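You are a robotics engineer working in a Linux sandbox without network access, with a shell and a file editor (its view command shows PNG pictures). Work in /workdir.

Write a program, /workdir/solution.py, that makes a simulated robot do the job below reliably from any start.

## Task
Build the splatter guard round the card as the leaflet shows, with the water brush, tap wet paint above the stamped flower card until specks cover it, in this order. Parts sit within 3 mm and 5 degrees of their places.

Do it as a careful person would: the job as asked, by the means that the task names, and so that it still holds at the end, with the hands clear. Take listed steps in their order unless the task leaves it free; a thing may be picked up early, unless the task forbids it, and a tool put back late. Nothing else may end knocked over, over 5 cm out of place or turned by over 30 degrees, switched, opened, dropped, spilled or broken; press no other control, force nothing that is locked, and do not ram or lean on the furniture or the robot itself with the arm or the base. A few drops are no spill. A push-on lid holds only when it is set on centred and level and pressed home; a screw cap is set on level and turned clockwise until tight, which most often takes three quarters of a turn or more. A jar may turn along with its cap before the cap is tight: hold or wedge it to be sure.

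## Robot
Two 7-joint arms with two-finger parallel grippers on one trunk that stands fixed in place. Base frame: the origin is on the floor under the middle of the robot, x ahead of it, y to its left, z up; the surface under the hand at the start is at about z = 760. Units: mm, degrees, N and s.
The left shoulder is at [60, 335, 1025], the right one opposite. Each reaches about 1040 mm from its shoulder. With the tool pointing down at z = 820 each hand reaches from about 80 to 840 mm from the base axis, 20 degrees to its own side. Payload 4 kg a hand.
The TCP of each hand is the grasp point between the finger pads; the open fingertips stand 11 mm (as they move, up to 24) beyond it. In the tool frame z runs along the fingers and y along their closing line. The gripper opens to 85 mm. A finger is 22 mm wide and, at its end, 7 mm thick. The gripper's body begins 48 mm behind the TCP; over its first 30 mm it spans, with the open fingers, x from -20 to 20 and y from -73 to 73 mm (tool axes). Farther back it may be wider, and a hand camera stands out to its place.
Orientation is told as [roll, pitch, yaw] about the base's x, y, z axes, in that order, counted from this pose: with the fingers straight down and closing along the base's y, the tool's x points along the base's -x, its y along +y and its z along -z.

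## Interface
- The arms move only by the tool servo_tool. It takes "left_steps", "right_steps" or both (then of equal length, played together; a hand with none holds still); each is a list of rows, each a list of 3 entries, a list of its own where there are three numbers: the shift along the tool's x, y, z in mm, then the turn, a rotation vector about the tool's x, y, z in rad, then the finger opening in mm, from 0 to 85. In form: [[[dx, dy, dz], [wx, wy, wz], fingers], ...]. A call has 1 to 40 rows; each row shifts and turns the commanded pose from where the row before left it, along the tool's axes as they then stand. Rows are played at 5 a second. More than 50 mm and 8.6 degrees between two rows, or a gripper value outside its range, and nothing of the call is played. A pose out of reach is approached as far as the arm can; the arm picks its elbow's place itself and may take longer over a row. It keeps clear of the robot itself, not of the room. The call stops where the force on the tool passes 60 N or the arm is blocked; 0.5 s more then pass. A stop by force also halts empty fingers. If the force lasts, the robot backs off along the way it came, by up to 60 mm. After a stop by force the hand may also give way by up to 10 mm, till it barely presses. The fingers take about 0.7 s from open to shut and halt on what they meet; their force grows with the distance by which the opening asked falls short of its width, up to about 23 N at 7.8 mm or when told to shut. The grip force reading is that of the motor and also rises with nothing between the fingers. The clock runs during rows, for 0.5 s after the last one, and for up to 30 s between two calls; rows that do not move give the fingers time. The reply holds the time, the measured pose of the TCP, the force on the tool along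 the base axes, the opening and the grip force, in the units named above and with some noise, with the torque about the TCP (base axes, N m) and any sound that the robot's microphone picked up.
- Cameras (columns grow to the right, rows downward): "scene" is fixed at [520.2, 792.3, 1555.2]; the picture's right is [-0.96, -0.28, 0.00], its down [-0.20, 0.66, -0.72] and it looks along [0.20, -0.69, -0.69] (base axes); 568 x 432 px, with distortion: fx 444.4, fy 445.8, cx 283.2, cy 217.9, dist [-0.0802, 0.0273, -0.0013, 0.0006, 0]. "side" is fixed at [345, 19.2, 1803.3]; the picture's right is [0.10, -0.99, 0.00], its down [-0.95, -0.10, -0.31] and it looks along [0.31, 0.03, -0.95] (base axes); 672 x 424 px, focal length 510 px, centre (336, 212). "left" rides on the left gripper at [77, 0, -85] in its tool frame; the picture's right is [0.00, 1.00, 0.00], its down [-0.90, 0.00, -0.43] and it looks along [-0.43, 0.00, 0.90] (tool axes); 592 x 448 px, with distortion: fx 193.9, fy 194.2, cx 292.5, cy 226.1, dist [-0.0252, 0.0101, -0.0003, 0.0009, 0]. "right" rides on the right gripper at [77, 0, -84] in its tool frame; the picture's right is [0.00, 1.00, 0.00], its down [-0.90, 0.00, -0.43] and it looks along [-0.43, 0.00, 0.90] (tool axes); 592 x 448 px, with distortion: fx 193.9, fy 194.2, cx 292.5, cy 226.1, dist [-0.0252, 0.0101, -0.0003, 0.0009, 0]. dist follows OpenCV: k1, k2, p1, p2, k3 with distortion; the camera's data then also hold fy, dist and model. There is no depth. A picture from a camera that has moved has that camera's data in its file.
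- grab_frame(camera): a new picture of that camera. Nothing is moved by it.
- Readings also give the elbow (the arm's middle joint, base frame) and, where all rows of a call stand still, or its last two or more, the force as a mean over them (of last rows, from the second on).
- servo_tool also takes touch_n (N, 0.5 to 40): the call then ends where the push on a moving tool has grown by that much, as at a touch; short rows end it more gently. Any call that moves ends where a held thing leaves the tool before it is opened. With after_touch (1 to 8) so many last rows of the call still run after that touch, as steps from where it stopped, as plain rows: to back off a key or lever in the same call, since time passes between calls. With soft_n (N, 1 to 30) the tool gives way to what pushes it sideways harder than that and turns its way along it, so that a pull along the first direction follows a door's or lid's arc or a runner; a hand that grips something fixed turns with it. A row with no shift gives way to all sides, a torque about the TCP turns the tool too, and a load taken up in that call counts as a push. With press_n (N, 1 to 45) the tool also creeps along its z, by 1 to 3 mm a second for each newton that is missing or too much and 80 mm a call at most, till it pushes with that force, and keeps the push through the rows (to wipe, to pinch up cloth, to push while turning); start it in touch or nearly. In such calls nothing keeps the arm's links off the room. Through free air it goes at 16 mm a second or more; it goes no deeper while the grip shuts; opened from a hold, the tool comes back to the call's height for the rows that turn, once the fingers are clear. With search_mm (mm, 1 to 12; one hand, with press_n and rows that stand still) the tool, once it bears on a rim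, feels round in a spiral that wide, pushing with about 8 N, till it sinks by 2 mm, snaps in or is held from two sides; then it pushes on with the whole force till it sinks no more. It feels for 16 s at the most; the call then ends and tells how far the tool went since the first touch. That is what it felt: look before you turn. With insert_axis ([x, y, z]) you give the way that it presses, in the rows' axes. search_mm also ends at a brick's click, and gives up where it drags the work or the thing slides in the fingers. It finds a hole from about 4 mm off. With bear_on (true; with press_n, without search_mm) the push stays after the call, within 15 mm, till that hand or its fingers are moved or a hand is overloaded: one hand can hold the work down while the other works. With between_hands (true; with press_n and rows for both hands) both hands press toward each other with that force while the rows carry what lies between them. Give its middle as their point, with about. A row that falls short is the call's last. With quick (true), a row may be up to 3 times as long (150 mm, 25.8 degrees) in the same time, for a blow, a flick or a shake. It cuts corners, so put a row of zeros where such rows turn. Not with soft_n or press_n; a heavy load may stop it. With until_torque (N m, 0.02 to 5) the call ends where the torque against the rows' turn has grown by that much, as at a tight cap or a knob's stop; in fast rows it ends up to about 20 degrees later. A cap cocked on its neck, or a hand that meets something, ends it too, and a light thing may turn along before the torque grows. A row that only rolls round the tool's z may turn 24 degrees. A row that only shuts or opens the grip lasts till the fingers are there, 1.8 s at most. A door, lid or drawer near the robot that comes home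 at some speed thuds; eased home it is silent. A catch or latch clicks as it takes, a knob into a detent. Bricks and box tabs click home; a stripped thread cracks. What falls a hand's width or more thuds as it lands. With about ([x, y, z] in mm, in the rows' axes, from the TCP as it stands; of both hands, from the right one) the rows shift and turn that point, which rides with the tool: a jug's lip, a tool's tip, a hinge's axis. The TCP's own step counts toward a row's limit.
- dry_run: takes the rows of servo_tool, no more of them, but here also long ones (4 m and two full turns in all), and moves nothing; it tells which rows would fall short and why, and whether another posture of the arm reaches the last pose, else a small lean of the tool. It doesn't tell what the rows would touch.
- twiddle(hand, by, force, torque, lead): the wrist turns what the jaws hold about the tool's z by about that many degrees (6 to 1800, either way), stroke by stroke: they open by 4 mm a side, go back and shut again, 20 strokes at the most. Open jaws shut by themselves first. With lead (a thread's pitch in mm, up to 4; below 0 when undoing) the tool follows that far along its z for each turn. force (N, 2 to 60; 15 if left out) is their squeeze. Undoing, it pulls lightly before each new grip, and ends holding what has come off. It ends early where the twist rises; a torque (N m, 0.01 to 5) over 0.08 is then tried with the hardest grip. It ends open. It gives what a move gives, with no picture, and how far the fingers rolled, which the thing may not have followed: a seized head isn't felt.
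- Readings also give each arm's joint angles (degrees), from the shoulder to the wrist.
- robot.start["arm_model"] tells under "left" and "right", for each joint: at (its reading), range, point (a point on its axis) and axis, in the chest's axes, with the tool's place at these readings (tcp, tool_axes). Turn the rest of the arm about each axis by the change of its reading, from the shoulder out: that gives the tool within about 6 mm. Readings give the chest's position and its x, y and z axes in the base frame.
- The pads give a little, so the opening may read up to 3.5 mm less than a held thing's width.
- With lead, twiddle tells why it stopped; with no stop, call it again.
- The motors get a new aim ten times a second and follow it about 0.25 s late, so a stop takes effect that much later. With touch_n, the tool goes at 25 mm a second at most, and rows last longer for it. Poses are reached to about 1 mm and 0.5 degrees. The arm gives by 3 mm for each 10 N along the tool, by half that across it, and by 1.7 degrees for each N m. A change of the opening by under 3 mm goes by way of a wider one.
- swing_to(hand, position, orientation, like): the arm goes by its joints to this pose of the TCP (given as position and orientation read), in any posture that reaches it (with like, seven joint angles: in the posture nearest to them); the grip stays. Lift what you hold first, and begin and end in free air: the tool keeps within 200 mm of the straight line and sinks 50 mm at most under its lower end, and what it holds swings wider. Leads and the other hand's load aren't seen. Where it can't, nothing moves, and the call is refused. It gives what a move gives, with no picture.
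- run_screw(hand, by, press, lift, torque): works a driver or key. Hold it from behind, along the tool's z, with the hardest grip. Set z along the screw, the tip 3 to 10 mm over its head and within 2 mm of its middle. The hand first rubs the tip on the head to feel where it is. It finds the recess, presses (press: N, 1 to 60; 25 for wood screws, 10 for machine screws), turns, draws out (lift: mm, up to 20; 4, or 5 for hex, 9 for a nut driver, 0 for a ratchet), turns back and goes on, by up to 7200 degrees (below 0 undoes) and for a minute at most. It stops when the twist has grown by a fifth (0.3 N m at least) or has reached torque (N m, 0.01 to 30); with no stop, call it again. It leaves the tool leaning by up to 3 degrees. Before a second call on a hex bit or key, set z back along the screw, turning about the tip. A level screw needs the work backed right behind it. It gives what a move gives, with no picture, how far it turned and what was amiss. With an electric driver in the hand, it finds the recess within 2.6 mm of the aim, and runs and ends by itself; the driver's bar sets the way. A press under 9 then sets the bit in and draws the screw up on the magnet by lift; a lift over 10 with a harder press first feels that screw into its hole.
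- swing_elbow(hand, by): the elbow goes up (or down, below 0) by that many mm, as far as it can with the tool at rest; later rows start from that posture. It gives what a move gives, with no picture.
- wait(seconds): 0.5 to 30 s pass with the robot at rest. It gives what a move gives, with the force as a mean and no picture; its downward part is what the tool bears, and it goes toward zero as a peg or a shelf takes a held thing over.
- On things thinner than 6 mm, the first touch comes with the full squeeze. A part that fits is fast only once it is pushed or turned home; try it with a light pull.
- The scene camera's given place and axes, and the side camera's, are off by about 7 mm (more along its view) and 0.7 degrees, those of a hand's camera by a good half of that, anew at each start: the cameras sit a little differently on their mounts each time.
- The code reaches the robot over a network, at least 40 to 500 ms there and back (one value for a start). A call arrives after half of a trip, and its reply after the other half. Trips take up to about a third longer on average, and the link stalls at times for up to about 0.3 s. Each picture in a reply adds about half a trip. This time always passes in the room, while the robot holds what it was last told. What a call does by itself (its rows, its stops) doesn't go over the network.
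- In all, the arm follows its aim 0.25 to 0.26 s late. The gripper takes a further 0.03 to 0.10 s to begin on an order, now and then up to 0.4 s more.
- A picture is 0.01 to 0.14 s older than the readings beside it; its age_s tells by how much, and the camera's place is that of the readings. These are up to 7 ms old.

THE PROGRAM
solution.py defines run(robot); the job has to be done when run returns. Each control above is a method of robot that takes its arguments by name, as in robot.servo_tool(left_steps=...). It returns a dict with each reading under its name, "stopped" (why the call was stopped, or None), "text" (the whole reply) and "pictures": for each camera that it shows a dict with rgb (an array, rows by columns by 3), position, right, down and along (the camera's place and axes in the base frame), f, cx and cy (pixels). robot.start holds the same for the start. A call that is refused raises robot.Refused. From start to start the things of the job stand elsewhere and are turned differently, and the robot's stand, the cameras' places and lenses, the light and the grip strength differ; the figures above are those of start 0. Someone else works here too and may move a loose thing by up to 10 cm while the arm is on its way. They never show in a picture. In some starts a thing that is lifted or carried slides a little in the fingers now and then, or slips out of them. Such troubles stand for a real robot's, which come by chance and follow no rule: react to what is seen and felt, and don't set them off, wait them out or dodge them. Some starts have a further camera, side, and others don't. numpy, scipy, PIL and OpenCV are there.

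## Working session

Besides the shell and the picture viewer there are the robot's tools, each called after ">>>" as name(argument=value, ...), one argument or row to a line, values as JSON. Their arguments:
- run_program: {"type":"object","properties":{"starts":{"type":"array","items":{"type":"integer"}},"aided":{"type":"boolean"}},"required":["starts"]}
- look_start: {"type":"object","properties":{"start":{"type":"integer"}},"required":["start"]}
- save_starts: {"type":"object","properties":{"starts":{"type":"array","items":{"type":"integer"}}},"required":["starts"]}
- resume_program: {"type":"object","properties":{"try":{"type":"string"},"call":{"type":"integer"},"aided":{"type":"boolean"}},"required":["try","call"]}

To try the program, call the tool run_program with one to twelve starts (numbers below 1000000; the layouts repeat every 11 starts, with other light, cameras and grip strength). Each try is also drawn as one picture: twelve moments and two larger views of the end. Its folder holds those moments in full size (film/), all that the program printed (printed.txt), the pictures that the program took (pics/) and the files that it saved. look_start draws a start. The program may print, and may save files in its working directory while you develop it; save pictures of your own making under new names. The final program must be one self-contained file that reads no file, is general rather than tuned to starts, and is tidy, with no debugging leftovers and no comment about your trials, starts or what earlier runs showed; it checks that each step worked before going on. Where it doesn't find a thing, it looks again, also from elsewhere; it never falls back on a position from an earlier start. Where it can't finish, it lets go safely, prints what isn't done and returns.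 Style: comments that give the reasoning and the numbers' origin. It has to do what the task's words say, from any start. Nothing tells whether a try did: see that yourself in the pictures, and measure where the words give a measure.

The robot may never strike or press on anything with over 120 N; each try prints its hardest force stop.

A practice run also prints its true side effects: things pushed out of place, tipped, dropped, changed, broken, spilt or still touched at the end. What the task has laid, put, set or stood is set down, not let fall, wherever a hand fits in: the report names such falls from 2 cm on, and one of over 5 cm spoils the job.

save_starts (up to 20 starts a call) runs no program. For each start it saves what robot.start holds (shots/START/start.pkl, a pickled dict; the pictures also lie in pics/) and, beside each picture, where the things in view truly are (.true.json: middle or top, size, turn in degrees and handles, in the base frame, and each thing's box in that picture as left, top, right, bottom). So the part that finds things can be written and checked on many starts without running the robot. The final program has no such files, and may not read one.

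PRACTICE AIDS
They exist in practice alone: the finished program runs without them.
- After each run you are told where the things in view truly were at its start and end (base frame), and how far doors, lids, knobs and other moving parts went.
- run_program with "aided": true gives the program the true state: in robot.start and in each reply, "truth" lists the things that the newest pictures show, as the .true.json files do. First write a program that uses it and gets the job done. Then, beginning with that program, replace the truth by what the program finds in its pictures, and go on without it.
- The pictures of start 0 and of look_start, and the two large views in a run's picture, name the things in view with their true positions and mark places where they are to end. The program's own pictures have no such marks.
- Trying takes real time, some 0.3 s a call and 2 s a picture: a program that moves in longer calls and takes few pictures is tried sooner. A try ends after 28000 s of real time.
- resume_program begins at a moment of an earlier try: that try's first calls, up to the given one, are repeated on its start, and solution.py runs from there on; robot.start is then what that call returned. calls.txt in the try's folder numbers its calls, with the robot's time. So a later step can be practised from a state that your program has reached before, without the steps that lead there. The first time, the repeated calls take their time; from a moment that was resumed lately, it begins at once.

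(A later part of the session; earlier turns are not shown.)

View /workdir/view/b.png

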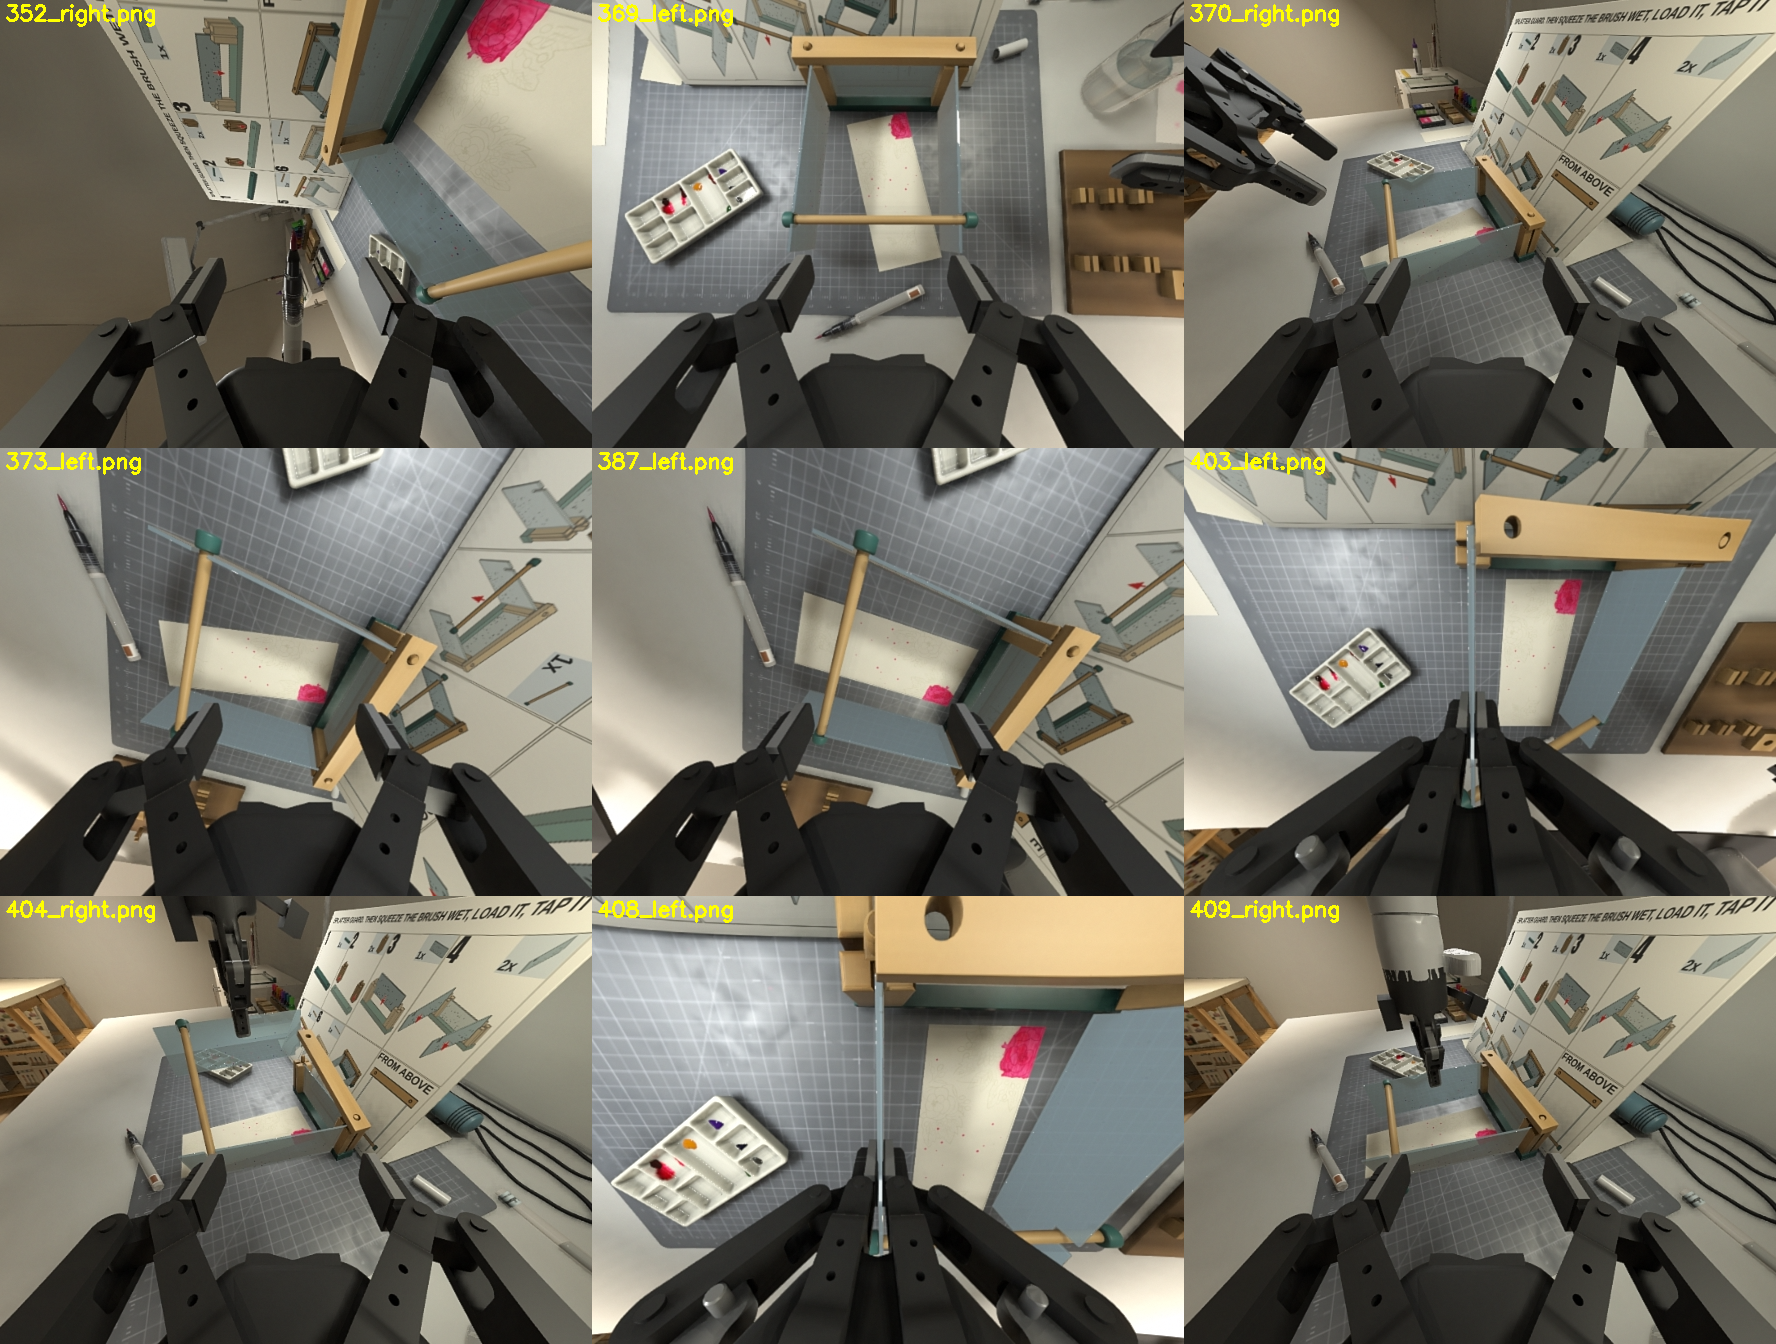

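View /workdir/view/a.png

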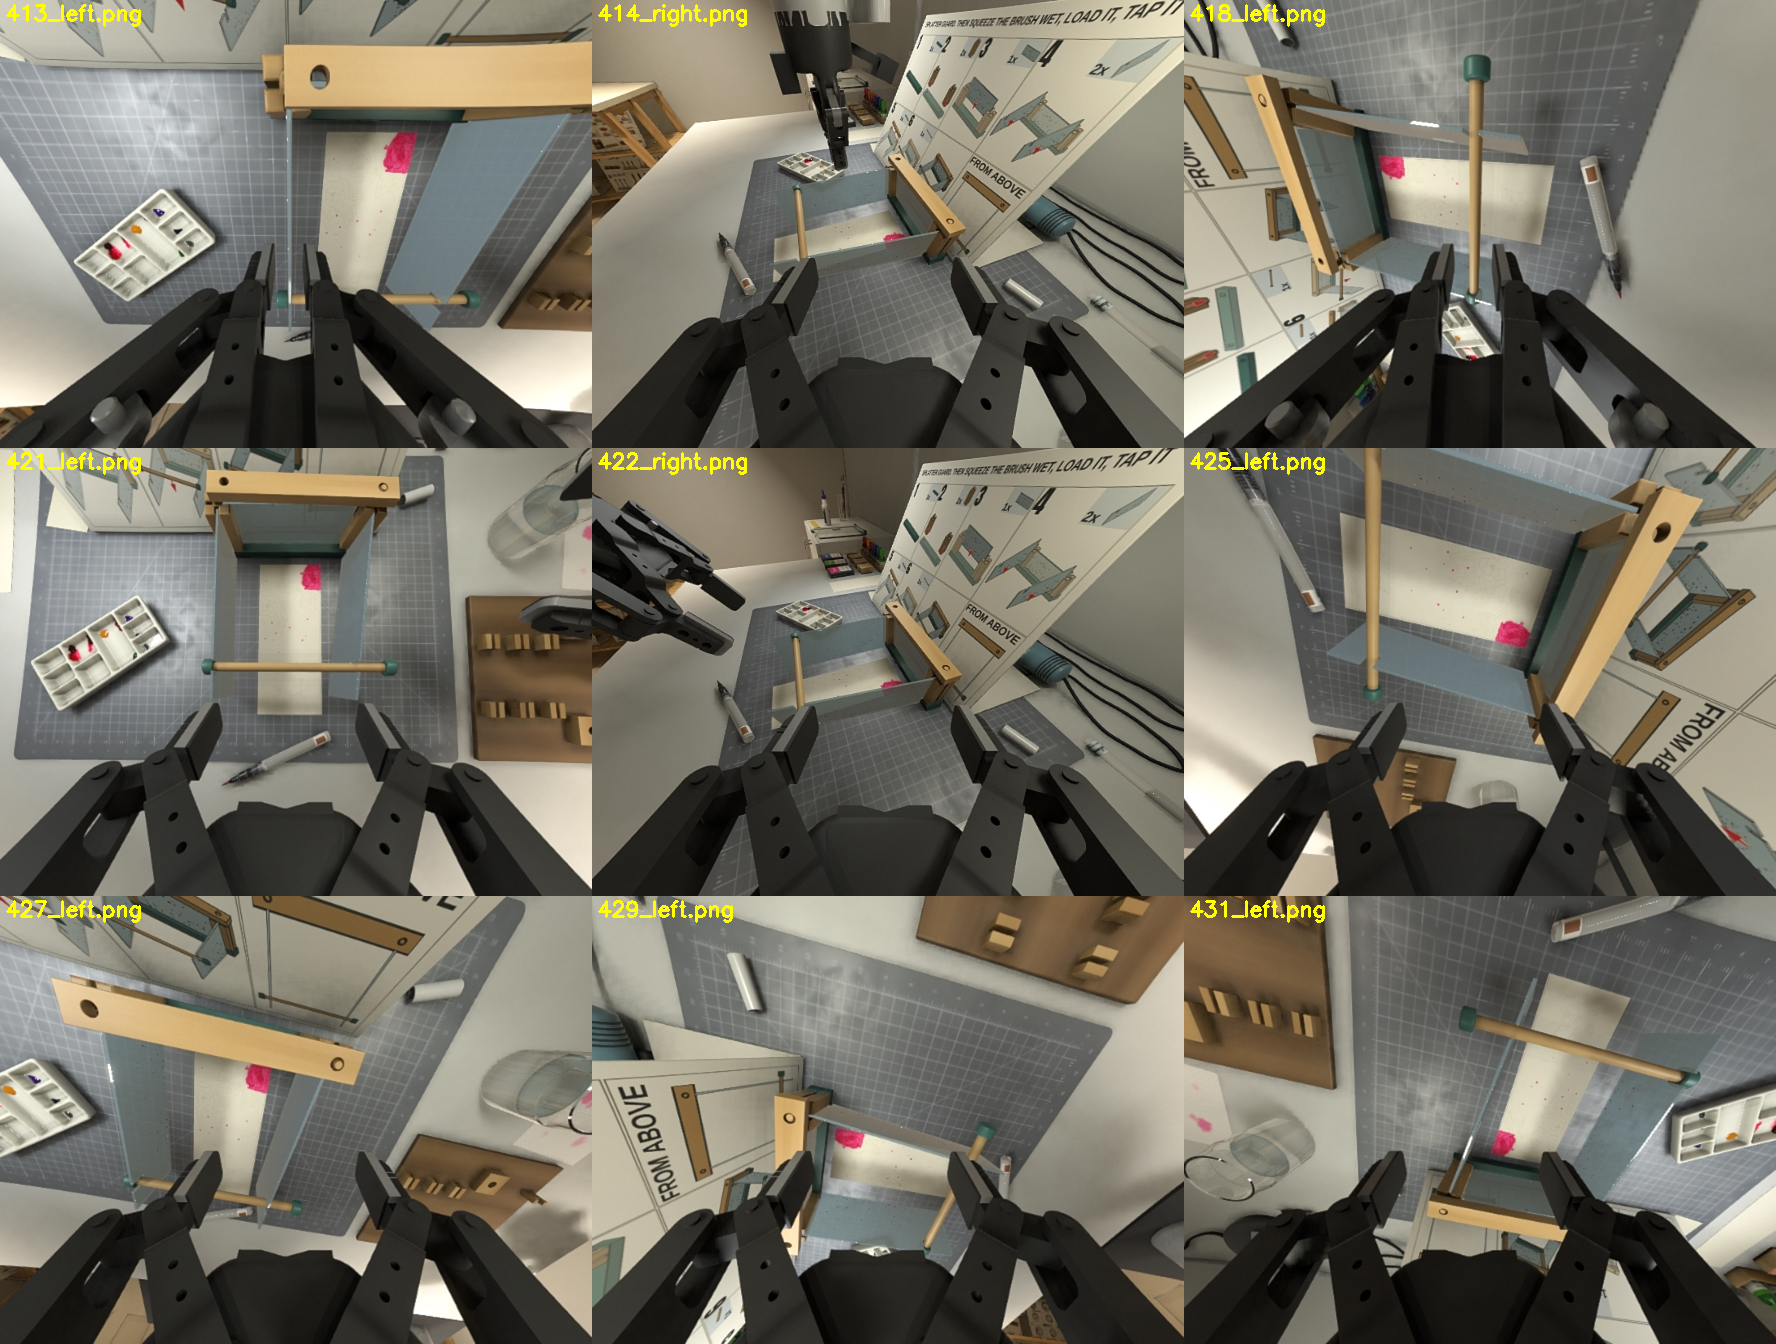

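```bash
cd /workdir; for d in runs/0[678]*_start*; do n=$(grep -c "brush left" $d/printed.txt 2>/dev/null); if [ "$n" != "0" ] && [ -n "$n" ]; then echo "== $d $(grep -c 'left the' $d/printed.txt) losses; $(tail -1 $d/printed.txt | cut -c1-60)"; [ -f $d/log.txt ] && grep -n -B3 -A1 "held thing left" $d/log.txt | grep -A4 -B4 -i "quick\|before\|pinch" | cut -c1-230 | head -8; fi; done; cat src/70_survey* | sed -n '/def search/,$p'
```

```text
== runs/072_start111 1 losses; Done: the last check of the guard.
768-#485 pic right 
769-  nozzle -1.0 1.45
770-  before (array([-1.14, -0.05, -0.2 ]), array([100.09,   0.36,   1.45])) 5.7
771:#486 t1057.8  L15 [517.3, 366.9, 913.6] F[-0.3, 0.3, 0.1] w11.2 q[-51, 53, -7, 115, -75, 76, 150] e1277 R15 [576.0, 295.6, 905.1] F[0.4, 1.1, -0.1] w85.0 q[32, 68, -46, 89, -24, -60, -49] e1184 {'quick': 1.0} {'stopped': 'stop
772-#487 t1059.3  L1 [517.3, 366.9, 913.7] F[0.9, 0.0, -0.1] w17.3   
== runs/072_start133 3 losses; Giving up: the brush is not to be found. Not done: spatterin
== runs/072_start136 1 losses; Done: the last check of the guard.
650-#410 t757.5  R3 [629.4, 395.5, 903.2] F[-0.3, -0.8, 0.0] w85.1   
651-#411 t758.7  R3 [629.2, 394.5, 902.3] F[0.1, -0.5, -0.1] w85.1   
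652-#412 t760.1  R1 [629.2, 394.4, 902.2] F[0.0, 0.6, -0.1] w18.7   
653:#413 t762.4  R4 [629.3, 394.3, 901.7] F[-1.5, 0.5, -2.0] w12.9  {'stopped': 'stopped in row 4 (right hand): the held thing left the tool; the commanded '} 
654-  pinch right 11.0 5.9 12.9
655:#414 t763.1  L2 [580.4, 457.8, 916.5] F[-0.2, 0.3, 0.6] w28.8  {'stopped': 'stopped in row 1 (right hand): the held thing left the tool; the commanded '} 
656-#415 pic right 
--
== runs/077_start217 1 losses; Done: the last check of the guard.
== runs/077_start222 1 losses; Done: the last check of the guard.
527-#307 pic right 
528-  nozzle -0.5 1.65
529-  before  3.7
530:#308 t656.9  L15 [647.6, 282.3, 980.7] F[0.8, 1.4, -3.2] w11.3 q[-52, 56, -41, 104, -77, 48, 136] e1262 R15 [688.1, 212.0, 920.2] F[1.8, 0.0, 0.9] w85.3 q[22, 62, -36, 87, -16, -42, -60] e1226 {'quick': 1.0} {'stopped': 'stopp
531-#309 t658.1  L1 [647.2, 282.0, 983.5] F[0.0, 0.3, -0.2] w17.2   
== runs/079_start218 1 losses; Mishap: the brush left the left hand.
271-DATA 10.93 6.6 5.7 0 -1.6 0.5 -0.4 0.9 1.2 -0.2 -3.3 -16.4 full
272-#196 pic right 
273-TRY 10.93 5.7 full 1
274:#197 t302.7  L15 [585.6, 283.0, 942.3] F[0.5, -1.2, -0.4] w10.8 q[-35, 49, -8, 115, -90, 73, 146] e1300 R15 [652.3, 211.4, 959.5] F[-2.3, -1.4, -3.7] w85.1 q[14, 68, -59, 93, -21, -53, -38] e1191 {'quick': 1.0} {'stopped': 'st
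275-#198 t303.7  L1 [585.3, 283.8, 941.3] F[0.5, 0.0, 0.2] w16.8   
== runs/079_start220 1 losses; Mishap: the brush left the left hand.
193-#139 t213.2  L3 [690.0, 383.1, 957.5] F[-0.5, -0.4, -0.3] w13.2 R3 [743.7, 311.2, 939.7] F[0.0, 0.6, 0.4] w85.0   
194-#140 pic right 
195-TRY 11.01 3.2 full 0
196:#141 t216.3  L15 [691.2, 383.4, 971.7] F[0.5, 0.4, -1.2] w11.2 q[-43, 56, -16, 84, -75, 71, 123] e1256 R15 [746.6, 312.5, 947.7] F[0.6, -0.1, -0.5] w85.0 q[23, 83, -73, 57, -27, -39, -9] e1082 {'quick': 1.0} {'stopped': 'stopp
197-#142 t217.2  L1 [691.2, 383.5, 969.9] F[0.2, 0.5, -0.7] w17.1   
== runs/079_start222 1 losses; Mishap: the brush left the left hand.
174-DATA 11.13 4.7 6.2 0 0.5 -0.0 -1.2 -0.9 4.1 0.1 -3.3 5.4 full
175-#120 pic right 
176-TRY 11.13 6.2 full 1
177:#121 t217.7  L15 [630.7, 283.3, 945.7] F[-1.0, 0.0, 2.7] w11.3 q[-33, 50, -8, 106, -89, 70, 139] e1293 R15 [700.0, 214.0, 967.1] F[-0.3, 1.1, 5.8] w85.3 q[26, 57, -29, 86, -15, -40, -67] e1255 {'quick': 1.0} {'stopped': 'stopp
178-#122 t218.8  L1 [630.5, 284.1, 940.6] F[-0.6, 0.2, -0.2] w17.2   
== runs/080_start229 1 losses; Done: the last check of the guard.
741-#438 pic right 
742-  nozzle 0.0 1.4
743-  before  5.1
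744:#439 t902.3  L15 [515.5, 266.4, 909.9] F[-0.2, 0.1, 0.6] w11.1 q[-75, 80, -64, 126, -68, 16, 150] e1102 R15 [578.3, 196.5, 909.3] F[-0.1, 0.3, -0.1] w85.1 q[12, 80, -69, 106, -14, -72, -31] e1104 {'quick': 1.0} {'stopped': 'st
745-#440 t903.5  L1 [515.5, 266.2, 909.9] F[-0.2, 0.5, 0.6] w17.7   
== runs/083_start241 2 losses; Done: the last check of the guard.
== runs/084_start254 1 losses; Giving up: the post is not to be found. Not done: spattering
== runs/084_start257 1 losses; Giving up: the brush is not to be found. Not done: spatterin
    def search(self, shape, relief, guesses=()):
        """The proof and the pose of one more thing of this shape. The guesses are tried first."""
        def best(poses):
            return max([self.try_pose(shape, T, relief.pictures) for T in poses], key=first, default=(0, None))

        for picture in relief.pictures:
            self.claim(picture)
        score, T = best(guesses)
        if score < shape.proof:
            floors = (TABLE + 1, BOARD_TOP) if shape in GRASPS else (TABLE,) if shape in (BOARD, JAR) else (MAT,)
            rests = [(shift(z=floor) @ lying, yaws) for lying, yaws in RESTS[shape] for floor in floors]
            likely = [[T for _, T in relief.candidates(shape, *how, 10) if self.vacant(shape, T)] for how in rests]
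            score, T = best([T for poses in likely for T in poses[:2 if shape is POST else 4]])
        log("search", shape.name, score, "" if T is None else brief(T))
        if score < 0.8 and shape in GRASPS and self.mishaps:
            rough, yaws = relief.coarser(), range(0, 360, 4)
            likely = [c for lying in tumbles(shape) for c in rough.candidates(shape, shift(z=MAT) @ lying, yaws, 8)]
            poses = [U for _, U in sorted(likely, key=first, reverse=True) if self.vacant(shape, U)][:40]
            score, T = max((score, T), best(poses), key=first)
            log("tumbled", shape.name, score, "" if T is None else brief(T))
        if shape is LONG and T is not None:     # only its notch and its tongue tell which way round it lies
            score, T = best([T @ flip @ shift(x) for flip in FLIPS for x in (0, -8, 8)])
        if not score:
            return 0, None
        if shape is POST:       # its two ends differ only by the tenon and the pin
            T = max((T, T @ turn(X, 180)), key=lambda U: 0.3 * (U[2, 2] > 0.95)
                    + fit(POST_ENDS, U, relief.pictures, [0.3] * 6, (1.5, 1), self.screens())[1])
        corners = apply(T, shape.edges[:, :3])
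        low = corners[corners[:, 2].argmin()]
        log("  found", score, brief(T), true_thing(self, shape))
        return score, shift(z=np.clip(self.floor(low) - low[2], 0, 2)) @ T

    def find(self, shape, near, relief=None, guesses=()):
        """Search the pictures at hand, then look afresh: at the place, then at others round it."""
        best = self.search(shape, relief, guesses) if relief else (0, None)
        steps = [(0, 0), (-140, 0), (0, -220), (0, 220), (-140, -220), (-140, 220), (-70, -440), (-70, 440)]
        # A thing that has fallen among others may be partly hidden, so less is asked of it as the search goes on.
        while best[0] < shape.proof - 0.025 * min(8 - len(steps), 6):
            if not steps:
                raise Trouble(f"the {shape.name} is not to be found")
            relief = self.relief_round(near[:2] + steps.pop(0))
            if relief:
                best = max(best, self.search(shape, relief, guesses), key=first)
        return best[1]

    def slots(self, shape):
        return [self.board.T @ slot @ turn(Z, a) for slot in RACK.get(shape, []) for a in (0, 180)]

    def find_again(self, thing):
        if not thing.lost:
            return
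        save(self, "lost")
        place, relief = thing.T[:3, 3], None
        if self.floor(place) == BOARD_TOP:      # the board may have been moved, with all that is on it
            relief = self.relief_round(place)
            self.board.lost = True
            score, T = self.search(BOARD, relief, [self.board.T]) if relief else (0, None)
            self.board.lost = False
            if score > BOARD.proof and max(apart(T, self.board.T)) > 3:
                moved = T @ inv(self.board.T)
                for rider in [t for t in self.things if not t.hand and self.floor(t.T[:3, 3]) == BOARD_TOP]:
                    rider.T = moved @ rider.T
        thing.T, thing.lost = self.find(thing.shape, place, relief, [thing.T, *self.slots(thing.shape)]), False

    def persist(self, step, *args):
        """Do a step; after a mishap, get clear, find what was lost and do it again."""
        stuck = 0
        for tries in itertools.count(1):
            for thing in self.things:
                self.find_again(thing)
            try:
                return step(*args)
            except (Trouble, self.robot.Refused) as trouble:
                print(f"Mishap: {trouble}.")
                log("MISHAP", trouble)
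                self.mishaps += 1
                self.back_off()
                if tries == 12 or self.mishaps > 30:
                    raise
            # Three failures in a row with a thing in hand may lie with the way that it is held.
            stuck = stuck + 1 if any(map(self.load, OTHER)) else 0
            for hand in OTHER:
                if stuck % 3 == 0 and self.load(hand):
                    with contextlib.suppress(Trouble):
                        self.put_aside(hand)

    def survey(self):
        """Find the things on the mat, round the rail, and then those to the right of the mat."""
        def found(shape, relief, guesses=()):
            middle = np.array([relief.xs.mean(), relief.ys.mean()])
            return self.add(shape, self.find(shape, middle, relief, guesses))

        self.home = self.spot_rail()
        leaflet = self.add(LEAFLET, self.home @ BEHIND_RAIL)
        pictures = self.calibration_round()
        corner = self.home[:2, 3]
        relief = Relief(pictures.pop("left"), corner + (-400, -270), corner + (60, 420))
        self.rail, self.card, self.palette, self.brush = (found(s, relief) for s in (RAIL, CARD, PALETTE, BRUSH))
        self.home = self.rail.T = level(*self.rail.T[:2, 3], MAT + 14, heading(self.rail.T[:3, 0]))
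        leaflet.T = self.home @ BEHIND_RAIL
        pictures["right"] += self.look_round(corner + (-200, -470))
        relief = Relief(pictures.pop("right"), corner + (-440, -760), corner + (100, -200))
        self.board = found(BOARD, relief)
        score, jar = self.search(JAR, relief)
        if score > JAR.proof:
            self.add(JAR, jar)
        for shape in (LONG, LONG, SHORT, ROD, BRACE, POST, POST):
            found(shape, relief, self.slots(shape))
```

```bash
cd /workdir; ls dev/main_*; grep -l DATA dev/*.py; grep -h DATA runs/079_start*/log.txt | sort -k13,13 -k14,14 -k3,3n | head -120; grep -B12 -A12 DATA $(grep -l DATA dev/main_*.py | head -1)
```

```text
dev/main_a.py
dev/main_b.py
dev/main_c.py
dev/main_d.py
dev/main_f.py
dev/main_g.py
dev/main_h.py
dev/main_s.py
dev/main_u.py
dev/main_x.py
dev/main_h.py
dev/t_c2.py
DATA 11.05 7.1 6.7 0 -0.9 -0.5 -0.5 0.1 3.0 0.0 -2.9 -0.1 full
DATA 11.05 7.6 7.9 0 -0.9 0.2 -0.1 0.6 1.7 0.3 -2.0 -0.2 full
DATA 11.4 5.1 3.8 1 3.8 -0.2 -3.4 15.0 7.7 0.1 -7.2 -0.6 full
DATA 10.93 4.9 4.8 0 -0.5 0.2 -0.3 -0.1 5.4 -0.1 -6.0 -0.7 full
DATA 11.75 4.5 4.0 1 2.8 0.1 -4.3 -10.4 7.5 -0.4 -7.9 -0.8 full
DATA 11.05 7.6 8.5 0 0.0 -0.0 -0.5 0.1 4.4 0.2 -1.8 -1.4 full
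DATA 11.4 4.5 4.9 0 -0.7 -0.1 -0.6 0.4 3.3 -0.0 -4.0 -1.6 full
DATA 11.75 4.4 4.5 0 -0.9 -0.3 -0.7 -0.2 2.8 0.1 -4.3 -10.4 full
DATA 10.93 4.5 4.5 1 6.6 0.4 -5.4 -10.4 10.8 0.2 -7.8 -10.4 full
DATA 10.93 4.7 4.5 0 -1.0 -0.2 0.3 -0.0 6.6 0.4 -5.4 -10.4 full
DATA 10.31 5.7 5.5 0 -1.0 0.2 0.6 -0.1 3.0 -0.4 -4.7 -10.6 full
DATA 11.75 5.6 5.3 1 3.6 0.2 -2.5 10.6 6.6 -0.4 -5.3 -11.5 full
DATA 10.66 4.5 4.6 0 -0.4 -0.3 -0.6 -0.1 1.6 -0.2 -6.4 -11.6 full
DATA 11.01 4.1 3.5 0 -0.3 -0.1 0.8 -0.2 1.3 0.4 -6.7 -11.8 full
DATA 10.23 6.6 6.8 1 1.6 -0.0 -2.9 -13.9 7.1 0.5 -5.8 -12.3 full
DATA 11.4 4.8 4.3 1 1.0 -0.1 -1.1 14.3 3.2 0.3 -4.1 -12.4 full
DATA 10.58 6.0 6.1 0 -1.3 -0.1 -0.9 0.6 1.5 -0.2 -3.4 -12.4 full
DATA 11.05 7.9 8.1 1 2.5 -0.3 -0.9 2.9 6.5 0.5 -2.8 -12.5 full
DATA 10.58 6.1 5.7 1 1.5 -0.2 -3.4 -12.4 4.7 0.8 -6.1 -12.8 full
DATA 10.23 6.2 5.4 0 -0.3 -0.2 -1.0 0.2 1.8 -0.3 -3.5 -13.1 full
DATA 10.58 6.2 6.5 1 -0.1 0.1 -2.9 -15.4 2.6 0.6 -3.8 -13.3 full
DATA 10.23 6.7 6.6 0 -0.1 -0.1 -1.0 0.6 1.6 -0.0 -2.9 -13.9 full
DATA 10.23 5.4 7.4 1 1.8 -0.3 -3.5 -13.1 4.8 0.5 -6.5 -14.6 full
DATA 10.58 6.2 6.2 0 -1.7 -0.0 -0.6 -0.8 -0.1 0.1 -2.9 -15.4 full
DATA 10.93 6.6 5.7 0 -1.6 0.5 -0.4 0.9 1.2 -0.2 -3.3 -16.4 full
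DATA 11.05 8.4 8.0 0 -0.9 0.7 -0.7 0.2 1.0 0.4 -1.3 -2.2 full
DATA 11.05 7.0 6.4 0 0.5 0.0 -1.5 0.7 2.6 0.1 -2.8 -2.3 full
DATA 11.05 7.1 6.7 0 -0.4 0.4 -0.2 0.6 3.3 0.2 -3.3 -2.3 full
DATA 11.4 4.3 5.5 0 -0.8 -0.2 -0.1 -0.0 3.2 -0.1 -2.1 -2.4 full
DATA 11.05 6.9 6.7 0 -1.2 -0.3 -0.6 0.8 2.4 0.6 -2.8 -2.4 full
DATA 11.4 4.8 4.9 1 0.2 -0.3 -3.1 -6.0 3.3 -0.2 -5.6 -2.9 full
DATA 11.05 8.7 8.2 0 -0.6 -0.0 0.5 1.6 2.0 -0.0 -0.4 -3.1 full
DATA 11.75 4.7 4.3 1 4.0 0.2 -3.4 3.8 8.3 -0.0 -6.0 -3.3 full
DATA 11.05 9.1 8.7 0 -1.0 0.1 -0.9 1.1 0.8 -0.1 -1.8 -3.6 full
DATA 11.05 6.3 6.5 0 -0.6 0.6 -0.3 -0.5 1.4 -0.0 -1.4 -4.1 full
DATA 11.75 4.3 4.2 1 3.0 0.1 -4.2 5.5 8.0 0.1 -7.2 -4.3 full
DATA 11.4 4.8 5.0 0 0.2 -0.3 -0.5 -0.2 2.6 -0.3 -3.4 -4.3 full
DATA 11.05 6.7 7.2 1 3.0 0.0 -2.9 -0.1 5.5 -0.4 -3.7 -4.6 full
DATA 11.75 4.6 5.2 0 -0.6 -0.2 -0.9 0.9 1.7 0.7 -3.1 -4.9 full
DATA 11.4 4.7 4.8 0 0.2 0.1 -0.2 0.3 0.2 -0.3 -3.1 -6.0 full
DATA 11.75 4.2 4.8 0 -1.4 0.5 -0.7 -0.9 0.4 0.1 -4.4 -6.2 full
DATA 11.4 7.8 7.7 1 3.6 -0.1 -1.8 11.4 7.3 0.1 -4.0 -6.4 full
DATA 11.75 5.1 5.1 1 3.7 0.4 -4.5 2.1 4.5 0.1 -9.1 -6.6 full
DATA 11.05 8.7 7.9 1 0.8 -0.1 -1.8 -4.5 4.2 -0.3 -3.7 -6.6 full
DATA 11.75 5.1 5.0 0 -1.0 0.1 -0.3 0.2 2.7 0.4 -2.7 -6.8 full
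DATA 11.05 6.2 6.1 1 2.0 -0.3 -2.9 -9.8 3.9 -0.0 -4.7 -7.1 full
DATA 11.05 6.2 6.5 0 -0.5 0.2 0.2 -0.3 2.0 0.2 -1.7 -7.9 full
DATA 11.4 4.3 5.0 1 2.4 -0.2 -3.7 5.0 5.4 -0.3 -5.5 -8.6 full
DATA 11.05 6.5 6.7 1 0.6 0.6 -1.4 -4.1 2.8 -0.4 -3.5 -9.5 full
DATA 11.05 6.2 6.2 0 -0.7 0.0 -0.9 0.2 2.0 -0.3 -2.9 -9.8 full
DATA 11.05 8.2 8.6 1 2.0 -0.0 -0.4 -3.1 5.1 -0.3 -1.7 -9.8 full
DATA 11.75 5.2 5.6 1 1.9 -0.1 -1.5 2.7 5.8 -0.0 -4.7 -9.9 full
DATA 11.75 4.8 4.6 0 -0.1 -0.2 -0.4 0.6 4.5 -0.2 -5.3 0.0 full
DATA 11.4 4.4 4.2 0 -0.5 -0.1 -0.9 0.6 2.8 -0.3 -5.5 0.2 full
DATA 11.05 7.8 8.2 1 2.2 0.0 -2.5 9.2 4.7 0.2 -4.6 0.2 full
DATA 11.05 5.4 5.4 0 -0.3 -0.1 -0.9 -0.3 3.5 -0.3 -3.9 0.8 full
DATA 11.05 5.4 5.9 1 0.6 0.2 -3.5 13.1 0.7 -0.0 -4.4 0.9 full
DATA 11.05 7.6 8.1 1 1.2 -0.3 -1.4 3.7 2.9 0.0 -2.4 0.9 full
DATA 11.75 2.8 3.3 0 -0.2 -0.7 -0.6 0.3 1.7 0.3 -6.1 1.2 full
DATA 11.4 3.4 3.4 0 -0.2 -0.4 -0.3 0.8 2.0 0.1 -6.5 1.2 full
DATA 11.4 4.2 4.4 1 2.2 -0.4 -2.7 11.3 5.1 -0.3 -8.7 1.7 full
DATA 11.05 6.5 6.3 1 2.0 0.2 -1.7 -7.9 5.5 0.2 -4.6 10.0 full
DATA 11.48 4.5 4.2 1 3.6 0.0 -3.8 5.8 6.7 0.1 -6.4 10.1 full
DATA 11.4 5.2 5.6 1 0.8 -0.2 -3.6 4.4 5.2 0.1 -6.2 10.3 full
DATA 11.75 5.4 5.6 0 0.1 -0.1 -0.2 0.4 3.6 0.2 -2.5 10.6 full
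DATA 11.05 8.0 7.5 1 1.0 0.4 -1.3 -2.2 3.7 0.4 -0.7 11.0 full
DATA 11.4 4.9 4.0 1 3.3 -0.0 -4.0 -1.6 5.0 -0.5 -5.2 11.3 full
DATA 11.4 4.9 4.2 0 -0.8 -0.4 -0.6 1.0 2.2 -0.4 -2.7 11.3 full
DATA 11.4 4.5 7.8 0 0.2 -0.1 -0.8 0.4 3.6 -0.1 -1.8 11.4 full
DATA 11.75 4.8 4.3 1 0.4 0.1 -4.4 -6.2 3.7 0.2 -8.0 11.5 full
DATA 11.75 5.0 5.3 1 2.7 0.4 -2.7 -6.8 5.1 0.1 -2.1 11.8 full
DATA 10.31 5.5 5.6 1 3.0 -0.4 -4.7 -10.6 7.1 0.3 -6.7 12.5 full
DATA 11.05 5.3 5.4 0 -0.4 -0.0 -0.4 0.8 0.6 0.2 -3.5 13.1 full
DATA 11.75 3.9 4.1 1 2.9 -0.2 -4.4 7.7 9.9 -0.7 -10.5 13.3 full
DATA 11.05 8.6 7.8 0 -0.4 -0.1 -1.2 0.5 2.3 -0.2 -0.5 13.4 full
DATA 11.83 3.6 2.9 1 3.3 -0.1 -5.3 8.6 8.1 0.4 -11.1 13.8 full
DATA 11.4 4.6 4.5 1 0.7 0.1 -3.6 2.6 2.7 -0.1 -6.2 13.8 full
DATA 11.4 4.6 4.8 0 0.1 0.4 -0.7 0.5 1.0 -0.1 -1.1 14.3 full
DATA 11.4 5.0 4.8 0 -1.0 -0.2 -0.5 0.6 3.0 0.2 -2.5 14.7 full
DATA 11.4 4.2 4.6 1 2.8 -0.3 -5.5 0.2 6.6 -0.4 -6.8 14.8 full
DATA 11.4 4.2 5.1 0 -0.1 0.3 -0.4 1.7 3.8 -0.2 -3.4 15.0 full
DATA 11.75 4.8 5.2 1 4.7 -0.1 -3.2 4.4 7.1 0.2 -5.0 15.1 full
DATA 11.4 5.0 5.1 1 2.6 -0.3 -3.4 -4.3 6.4 -0.2 -5.4 16.0 full
DATA 11.4 5.5 4.9 1 3.2 -0.1 -2.1 -2.7 7.5 -0.1 -4.9 17.0 full
DATA 11.4 4.4 4.3 1 1.0 0.1 -4.6 8.0 3.2 0.7 -7.3 2.0 full
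DATA 11.75 4.4 5.1 0 1.1 0.1 -0.4 0.0 3.7 0.4 -4.5 2.1 full
DATA 11.75 4.9 5.0 0 -0.0 0.1 -0.9 1.1 0.0 -0.3 -1.7 2.2 full
DATA 11.4 4.8 4.6 1 3.0 0.2 -2.5 14.7 5.7 0.6 -7.8 2.3 full
DATA 11.75 6.3 6.1 1 4.3 -0.3 -2.8 3.0 6.8 0.0 -5.2 2.3 full
DATA 11.05 5.6 5.7 1 0.4 -0.3 -2.1 8.4 5.2 0.0 -5.3 2.5 full
DATA 11.4 5.4 4.6 0 -0.3 -0.4 -0.8 -0.1 0.7 0.1 -3.6 2.6 full
DATA 11.75 5.5 5.2 0 -1.2 0.0 -0.2 0.3 1.9 -0.1 -1.5 2.7 full
DATA 11.05 8.0 7.9 0 -0.1 0.4 -0.0 -0.4 2.5 -0.3 -0.9 2.9 full
DATA 11.75 4.6 5.0 1 4.5 -0.2 -5.3 0.0 8.9 -0.4 -5.3 21.0 full
DATA 11.05 5.4 6.0 1 3.5 -0.3 -3.9 0.8 8.7 -0.2 -4.0 22.2 full
DATA 11.75 6.6 6.3 0 -0.3 -0.1 -0.5 -0.0 4.3 -0.3 -2.8 3.0 full
DATA 11.75 5.9 6.1 0 -0.7 0.2 -0.0 0.6 1.7 -0.4 -1.5 3.1 full
DATA 11.4 3.9 3.6 0 -1.2 -0.5 -0.4 0.8 4.0 -0.5 -7.8 3.2 full
DATA 11.4 5.9 5.4 1 4.2 -0.2 -1.8 7.6 8.4 -0.2 -4.1 3.2 full
DATA 11.4 4.1 3.9 0 -1.0 0.0 -0.7 0.1 4.2 0.2 -5.4 3.5 full
DATA 11.05 8.1 7.6 0 -0.0 0.3 -0.9 0.0 1.2 -0.3 -1.4 3.7 full
DATA 11.75 4.0 4.7 0 -0.2 -0.1 0.3 0.0 4.0 0.2 -3.4 3.8 full
DATA 11.75 4.1 4.4 0 -1.4 0.6 -0.9 0.5 1.6 -0.7 -3.8 3.8 full
DATA 11.75 6.1 6.4 1 1.7 -0.4 -1.5 3.1 5.2 -0.1 -2.8 4.2 full
DATA 11.4 4.7 5.2 0 -0.1 0.2 -0.1 1.1 0.8 -0.2 -3.6 4.4 full
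DATA 11.75 5.6 4.8 0 0.3 0.2 -0.0 0.2 4.7 -0.1 -3.2 4.4 full
DATA 11.4 6.4 6.8 1 2.3 0.7 -2.3 7.6 5.0 -0.1 -3.0 4.4 full
DATA 11.05 8.2 8.3 0 -0.6 0.4 -0.8 -0.5 2.5 -0.4 -2.8 4.4 full
DATA 11.75 4.6 4.6 1 2.6 0.8 -3.4 5.5 6.4 0.0 -5.9 4.5 full
DATA 11.75 5.0 5.1 1 0.0 -0.3 -1.7 2.2 4.0 -0.3 -2.9 4.5 full
DATA 11.05 6.4 6.4 1 2.6 0.1 -2.8 -2.3 5.3 -0.1 -4.4 4.5 full
DATA 11.05 8.5 8.0 1 4.4 0.2 -1.8 -1.4 7.8 -0.0 -3.7 4.8 full
DATA 11.75 5.7 5.4 1 1.8 0.1 -2.3 6.0 2.2 0.2 -5.3 4.9 full
DATA 11.4 4.1 4.3 0 -0.3 -0.2 0.2 1.8 2.4 -0.2 -3.7 5.0 full
DATA 11.4 3.9 4.3 1 4.2 0.2 -5.4 3.5 9.1 0.4 -7.4 5.2 full
DATA 11.13 4.7 6.2 0 0.5 -0.0 -1.2 -0.9 4.1 0.1 -3.3 5.4 full
DATA 11.75 4.4 4.3 0 -0.5 -0.5 -1.5 0.2 3.0 0.1 -4.2 5.5 full
DATA 11.75 5.0 4.6 0 0.7 0.1 -0.4 0.4 2.5 0.6 -2.4 5.5 full
DATA 11.48 7.1 4.5 0 0.4 -0.2 0.5 -0.2 3.6 0.0 -3.8 5.8 full
DATA 11.05 8.0 7.8 0 -0.8 0.3 -0.7 1.2 1.7 -0.5 -1.1 5.9 full
                j.go(h,o+4.6,o,*REST); return True
            j.pinch=pinch
            try: j.regrip()
            finally: del j.pinch
            j.carry_to(B)
            for k in range(2):
                j.look('right'); a=true_brush(j); F=j.last['left_finger_force']
                if k and a and (a[0][2]<-6 or a[0][0]>8): break
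                log('TRY',round(light+f,2),F,st,k)
                j.move_both([j.hands_at(B, stroke=s) for s in ST[st]], 16, quick=True, step=149, swing=25)
                for h in OTHER: j.resync(h)
                j.look('right'); b=true_brush(j)
                if a and b: log('DATA',round(light+f,2),F,j.last['left_finger_force'],k,*a[0].round(1),a[1][2].round(1),*b[0].round(1),b[1][2].round(1),st)
    try:
        j.survey(); j.persist(rounds)
    except Exception: log(traceback.format_exc())
```

```bash
cd /workdir; python3 - <<'E'
import re,glob,numpy as np
rows=[]
for f in sorted(glob.glob('runs/0[78]*_start*/log.txt')):
    if '079' in f: continue
    L=open(f).read().split('\n'); b=None
    for l in L:
        if l.startswith('  before'):
            n=[float(x) for x in re.findall(r'-?\d+\.?\d*',l)]; b=n
        elif l.startswith('  after') and b:
            n=[float(x) for x in re.findall(r'-?\d+\.?\d*',l)]
            if len(b)==7 and len(n)==7: rows.append((f.split('/')[1],b[-1],n[0],*(np.array(n[1:])-b[:6])))
            else: rows.append((f.split('/')[1],b[-1],n[0]))
            b=None
print(len(rows))
A=np.array([r[1:] for r in rows if len(r)>3]); print(A.shape)
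np.set_printoptions(precision=1,suppress=True,linewidth=200)
print(A[np.argsort(A[:,4])][:25]); print(A.mean(0),A.std(0))
F=np.array([r[1:3] for r in rows]); print(np.percentile(F,[1,5,25,50,75,95],axis=0))
for lo,hi in((0,4),(4,4.7),(4.7,5.4),(5.4,6),(6,9)):
    m=(A[:,0]>=lo)&(A[:,0]<hi); print(lo,hi,m.sum(),A[m].mean(0),A[m].std(0))
E
```

```text
392
(108, 8)
[[  5.2   5.3   3.9  -0.4  -7.    2.3  -1.2   0.1]
 [  4.9   5.4   7.4   0.6  -6.7   6.7  -0.4 -12.3]
 [  4.7   4.9   4.    0.3  -5.4   3.3   1.1 -11.3]
 [  5.    5.5   7.5  -0.1  -5.3   7.7   0.6  -5.3]
 [  5.7   5.    1.5   0.2  -5.    1.4  -1.6   5.7]
 [  5.3   5.6   5.4   0.3  -5.    5.3   0.5  -9.8]
 [  4.8   4.8   1.4   0.2  -4.9   0.8   0.8 -11.5]
 [  4.4   4.7   5.8   1.4  -4.7   5.9   1.2  -2.4]
 [  5.    4.9   3.    0.3  -4.6   2.4  -0.2   1.1]
 [  5.4   5.4   3.1   0.   -4.6   3.2   1.6   3.2]
 [  5.4   5.2   6.3   0.4  -4.6   7.3  -0.3  -8.4]
 [  3.9   6.4   3.8  -0.6  -4.5   3.7   1.  -14.8]
 [  5.8   5.    4.3   0.6  -4.5   1.5   1.5  16.3]
 [  5.8   5.7   7.5   0.6  -4.5   3.   -0.8  24.2]
 [  4.8   5.3   4.8  -0.1  -4.4   3.8   0.3   5.8]
 [  5.6   5.3   7.1   0.2  -4.4   6.1   0.9   3.4]
 [  5.7   5.1   2.7  -0.1  -4.3   1.2   1.7 -23.6]
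 [  4.7   5.5   4.4  -0.   -4.2   4.8   2.1 -10.1]
 [  4.5   5.1   4.8  -0.5  -4.2   4.    1.  -17. ]
 [  4.8   5.3   3.    0.7  -4.1   3.8   0.6  -7.1]
 [  4.6   5.    2.9  -0.5  -4.1   2.5  -0.4 -11.7]
 [  5.1   4.8   4.2  -0.1  -4.1   2.3  -0.6 -20.4]
 [  5.    5.1   3.6  -0.2  -4.1   2.8  -0.8 -12.7]
 [  6.1   5.8   4.8  -0.4  -4.    3.2   1.2 -16.8]
 [  5.2   5.7   4.3  -0.3  -4.    3.1  -0.2  10. ]]
[ 5.5  5.8  3.1 -0.  -2.9  2.7 -0.1 -4.3] [1.1 1.3 1.9 0.5 1.3 1.9 0.9 8.8]
[[3.7 3.8]
 [4.  4.1]
 [4.7 4.9]
 [5.2 5.4]
 [5.7 5.9]
 [6.5 6.9]]
0 4 2 [  3.8   5.2   2.5   0.   -4.2   1.5   0.5 -18.6] [0.1 1.2 1.2 0.6 0.3 2.3 0.6 3.8]
4 4.7 13 [ 4.4  4.8  2.1  0.2 -3.2  1.7 -0.1 -1.9] [ 0.2  0.5  2.7  0.5  0.9  2.5  1.  10.6]
4.7 5.4 42 [ 5.   5.4  3.6  0.  -3.4  3.3 -0.  -5. ] [0.2 0.5 1.8 0.4 1.3 1.7 0.9 7.5]
5.4 6 27 [ 5.6  5.6  3.4  0.  -3.   2.8 -0.1 -3.2] [ 0.1  0.9  1.7  0.5  1.2  1.7  1.  10. ]
6 9 21 [ 6.4  6.4  2.3 -0.2 -1.9  1.9 -0.3 -4.7] [0.3 0.8 1.2 0.4 0.7 1.5 0.8 7.5]
```

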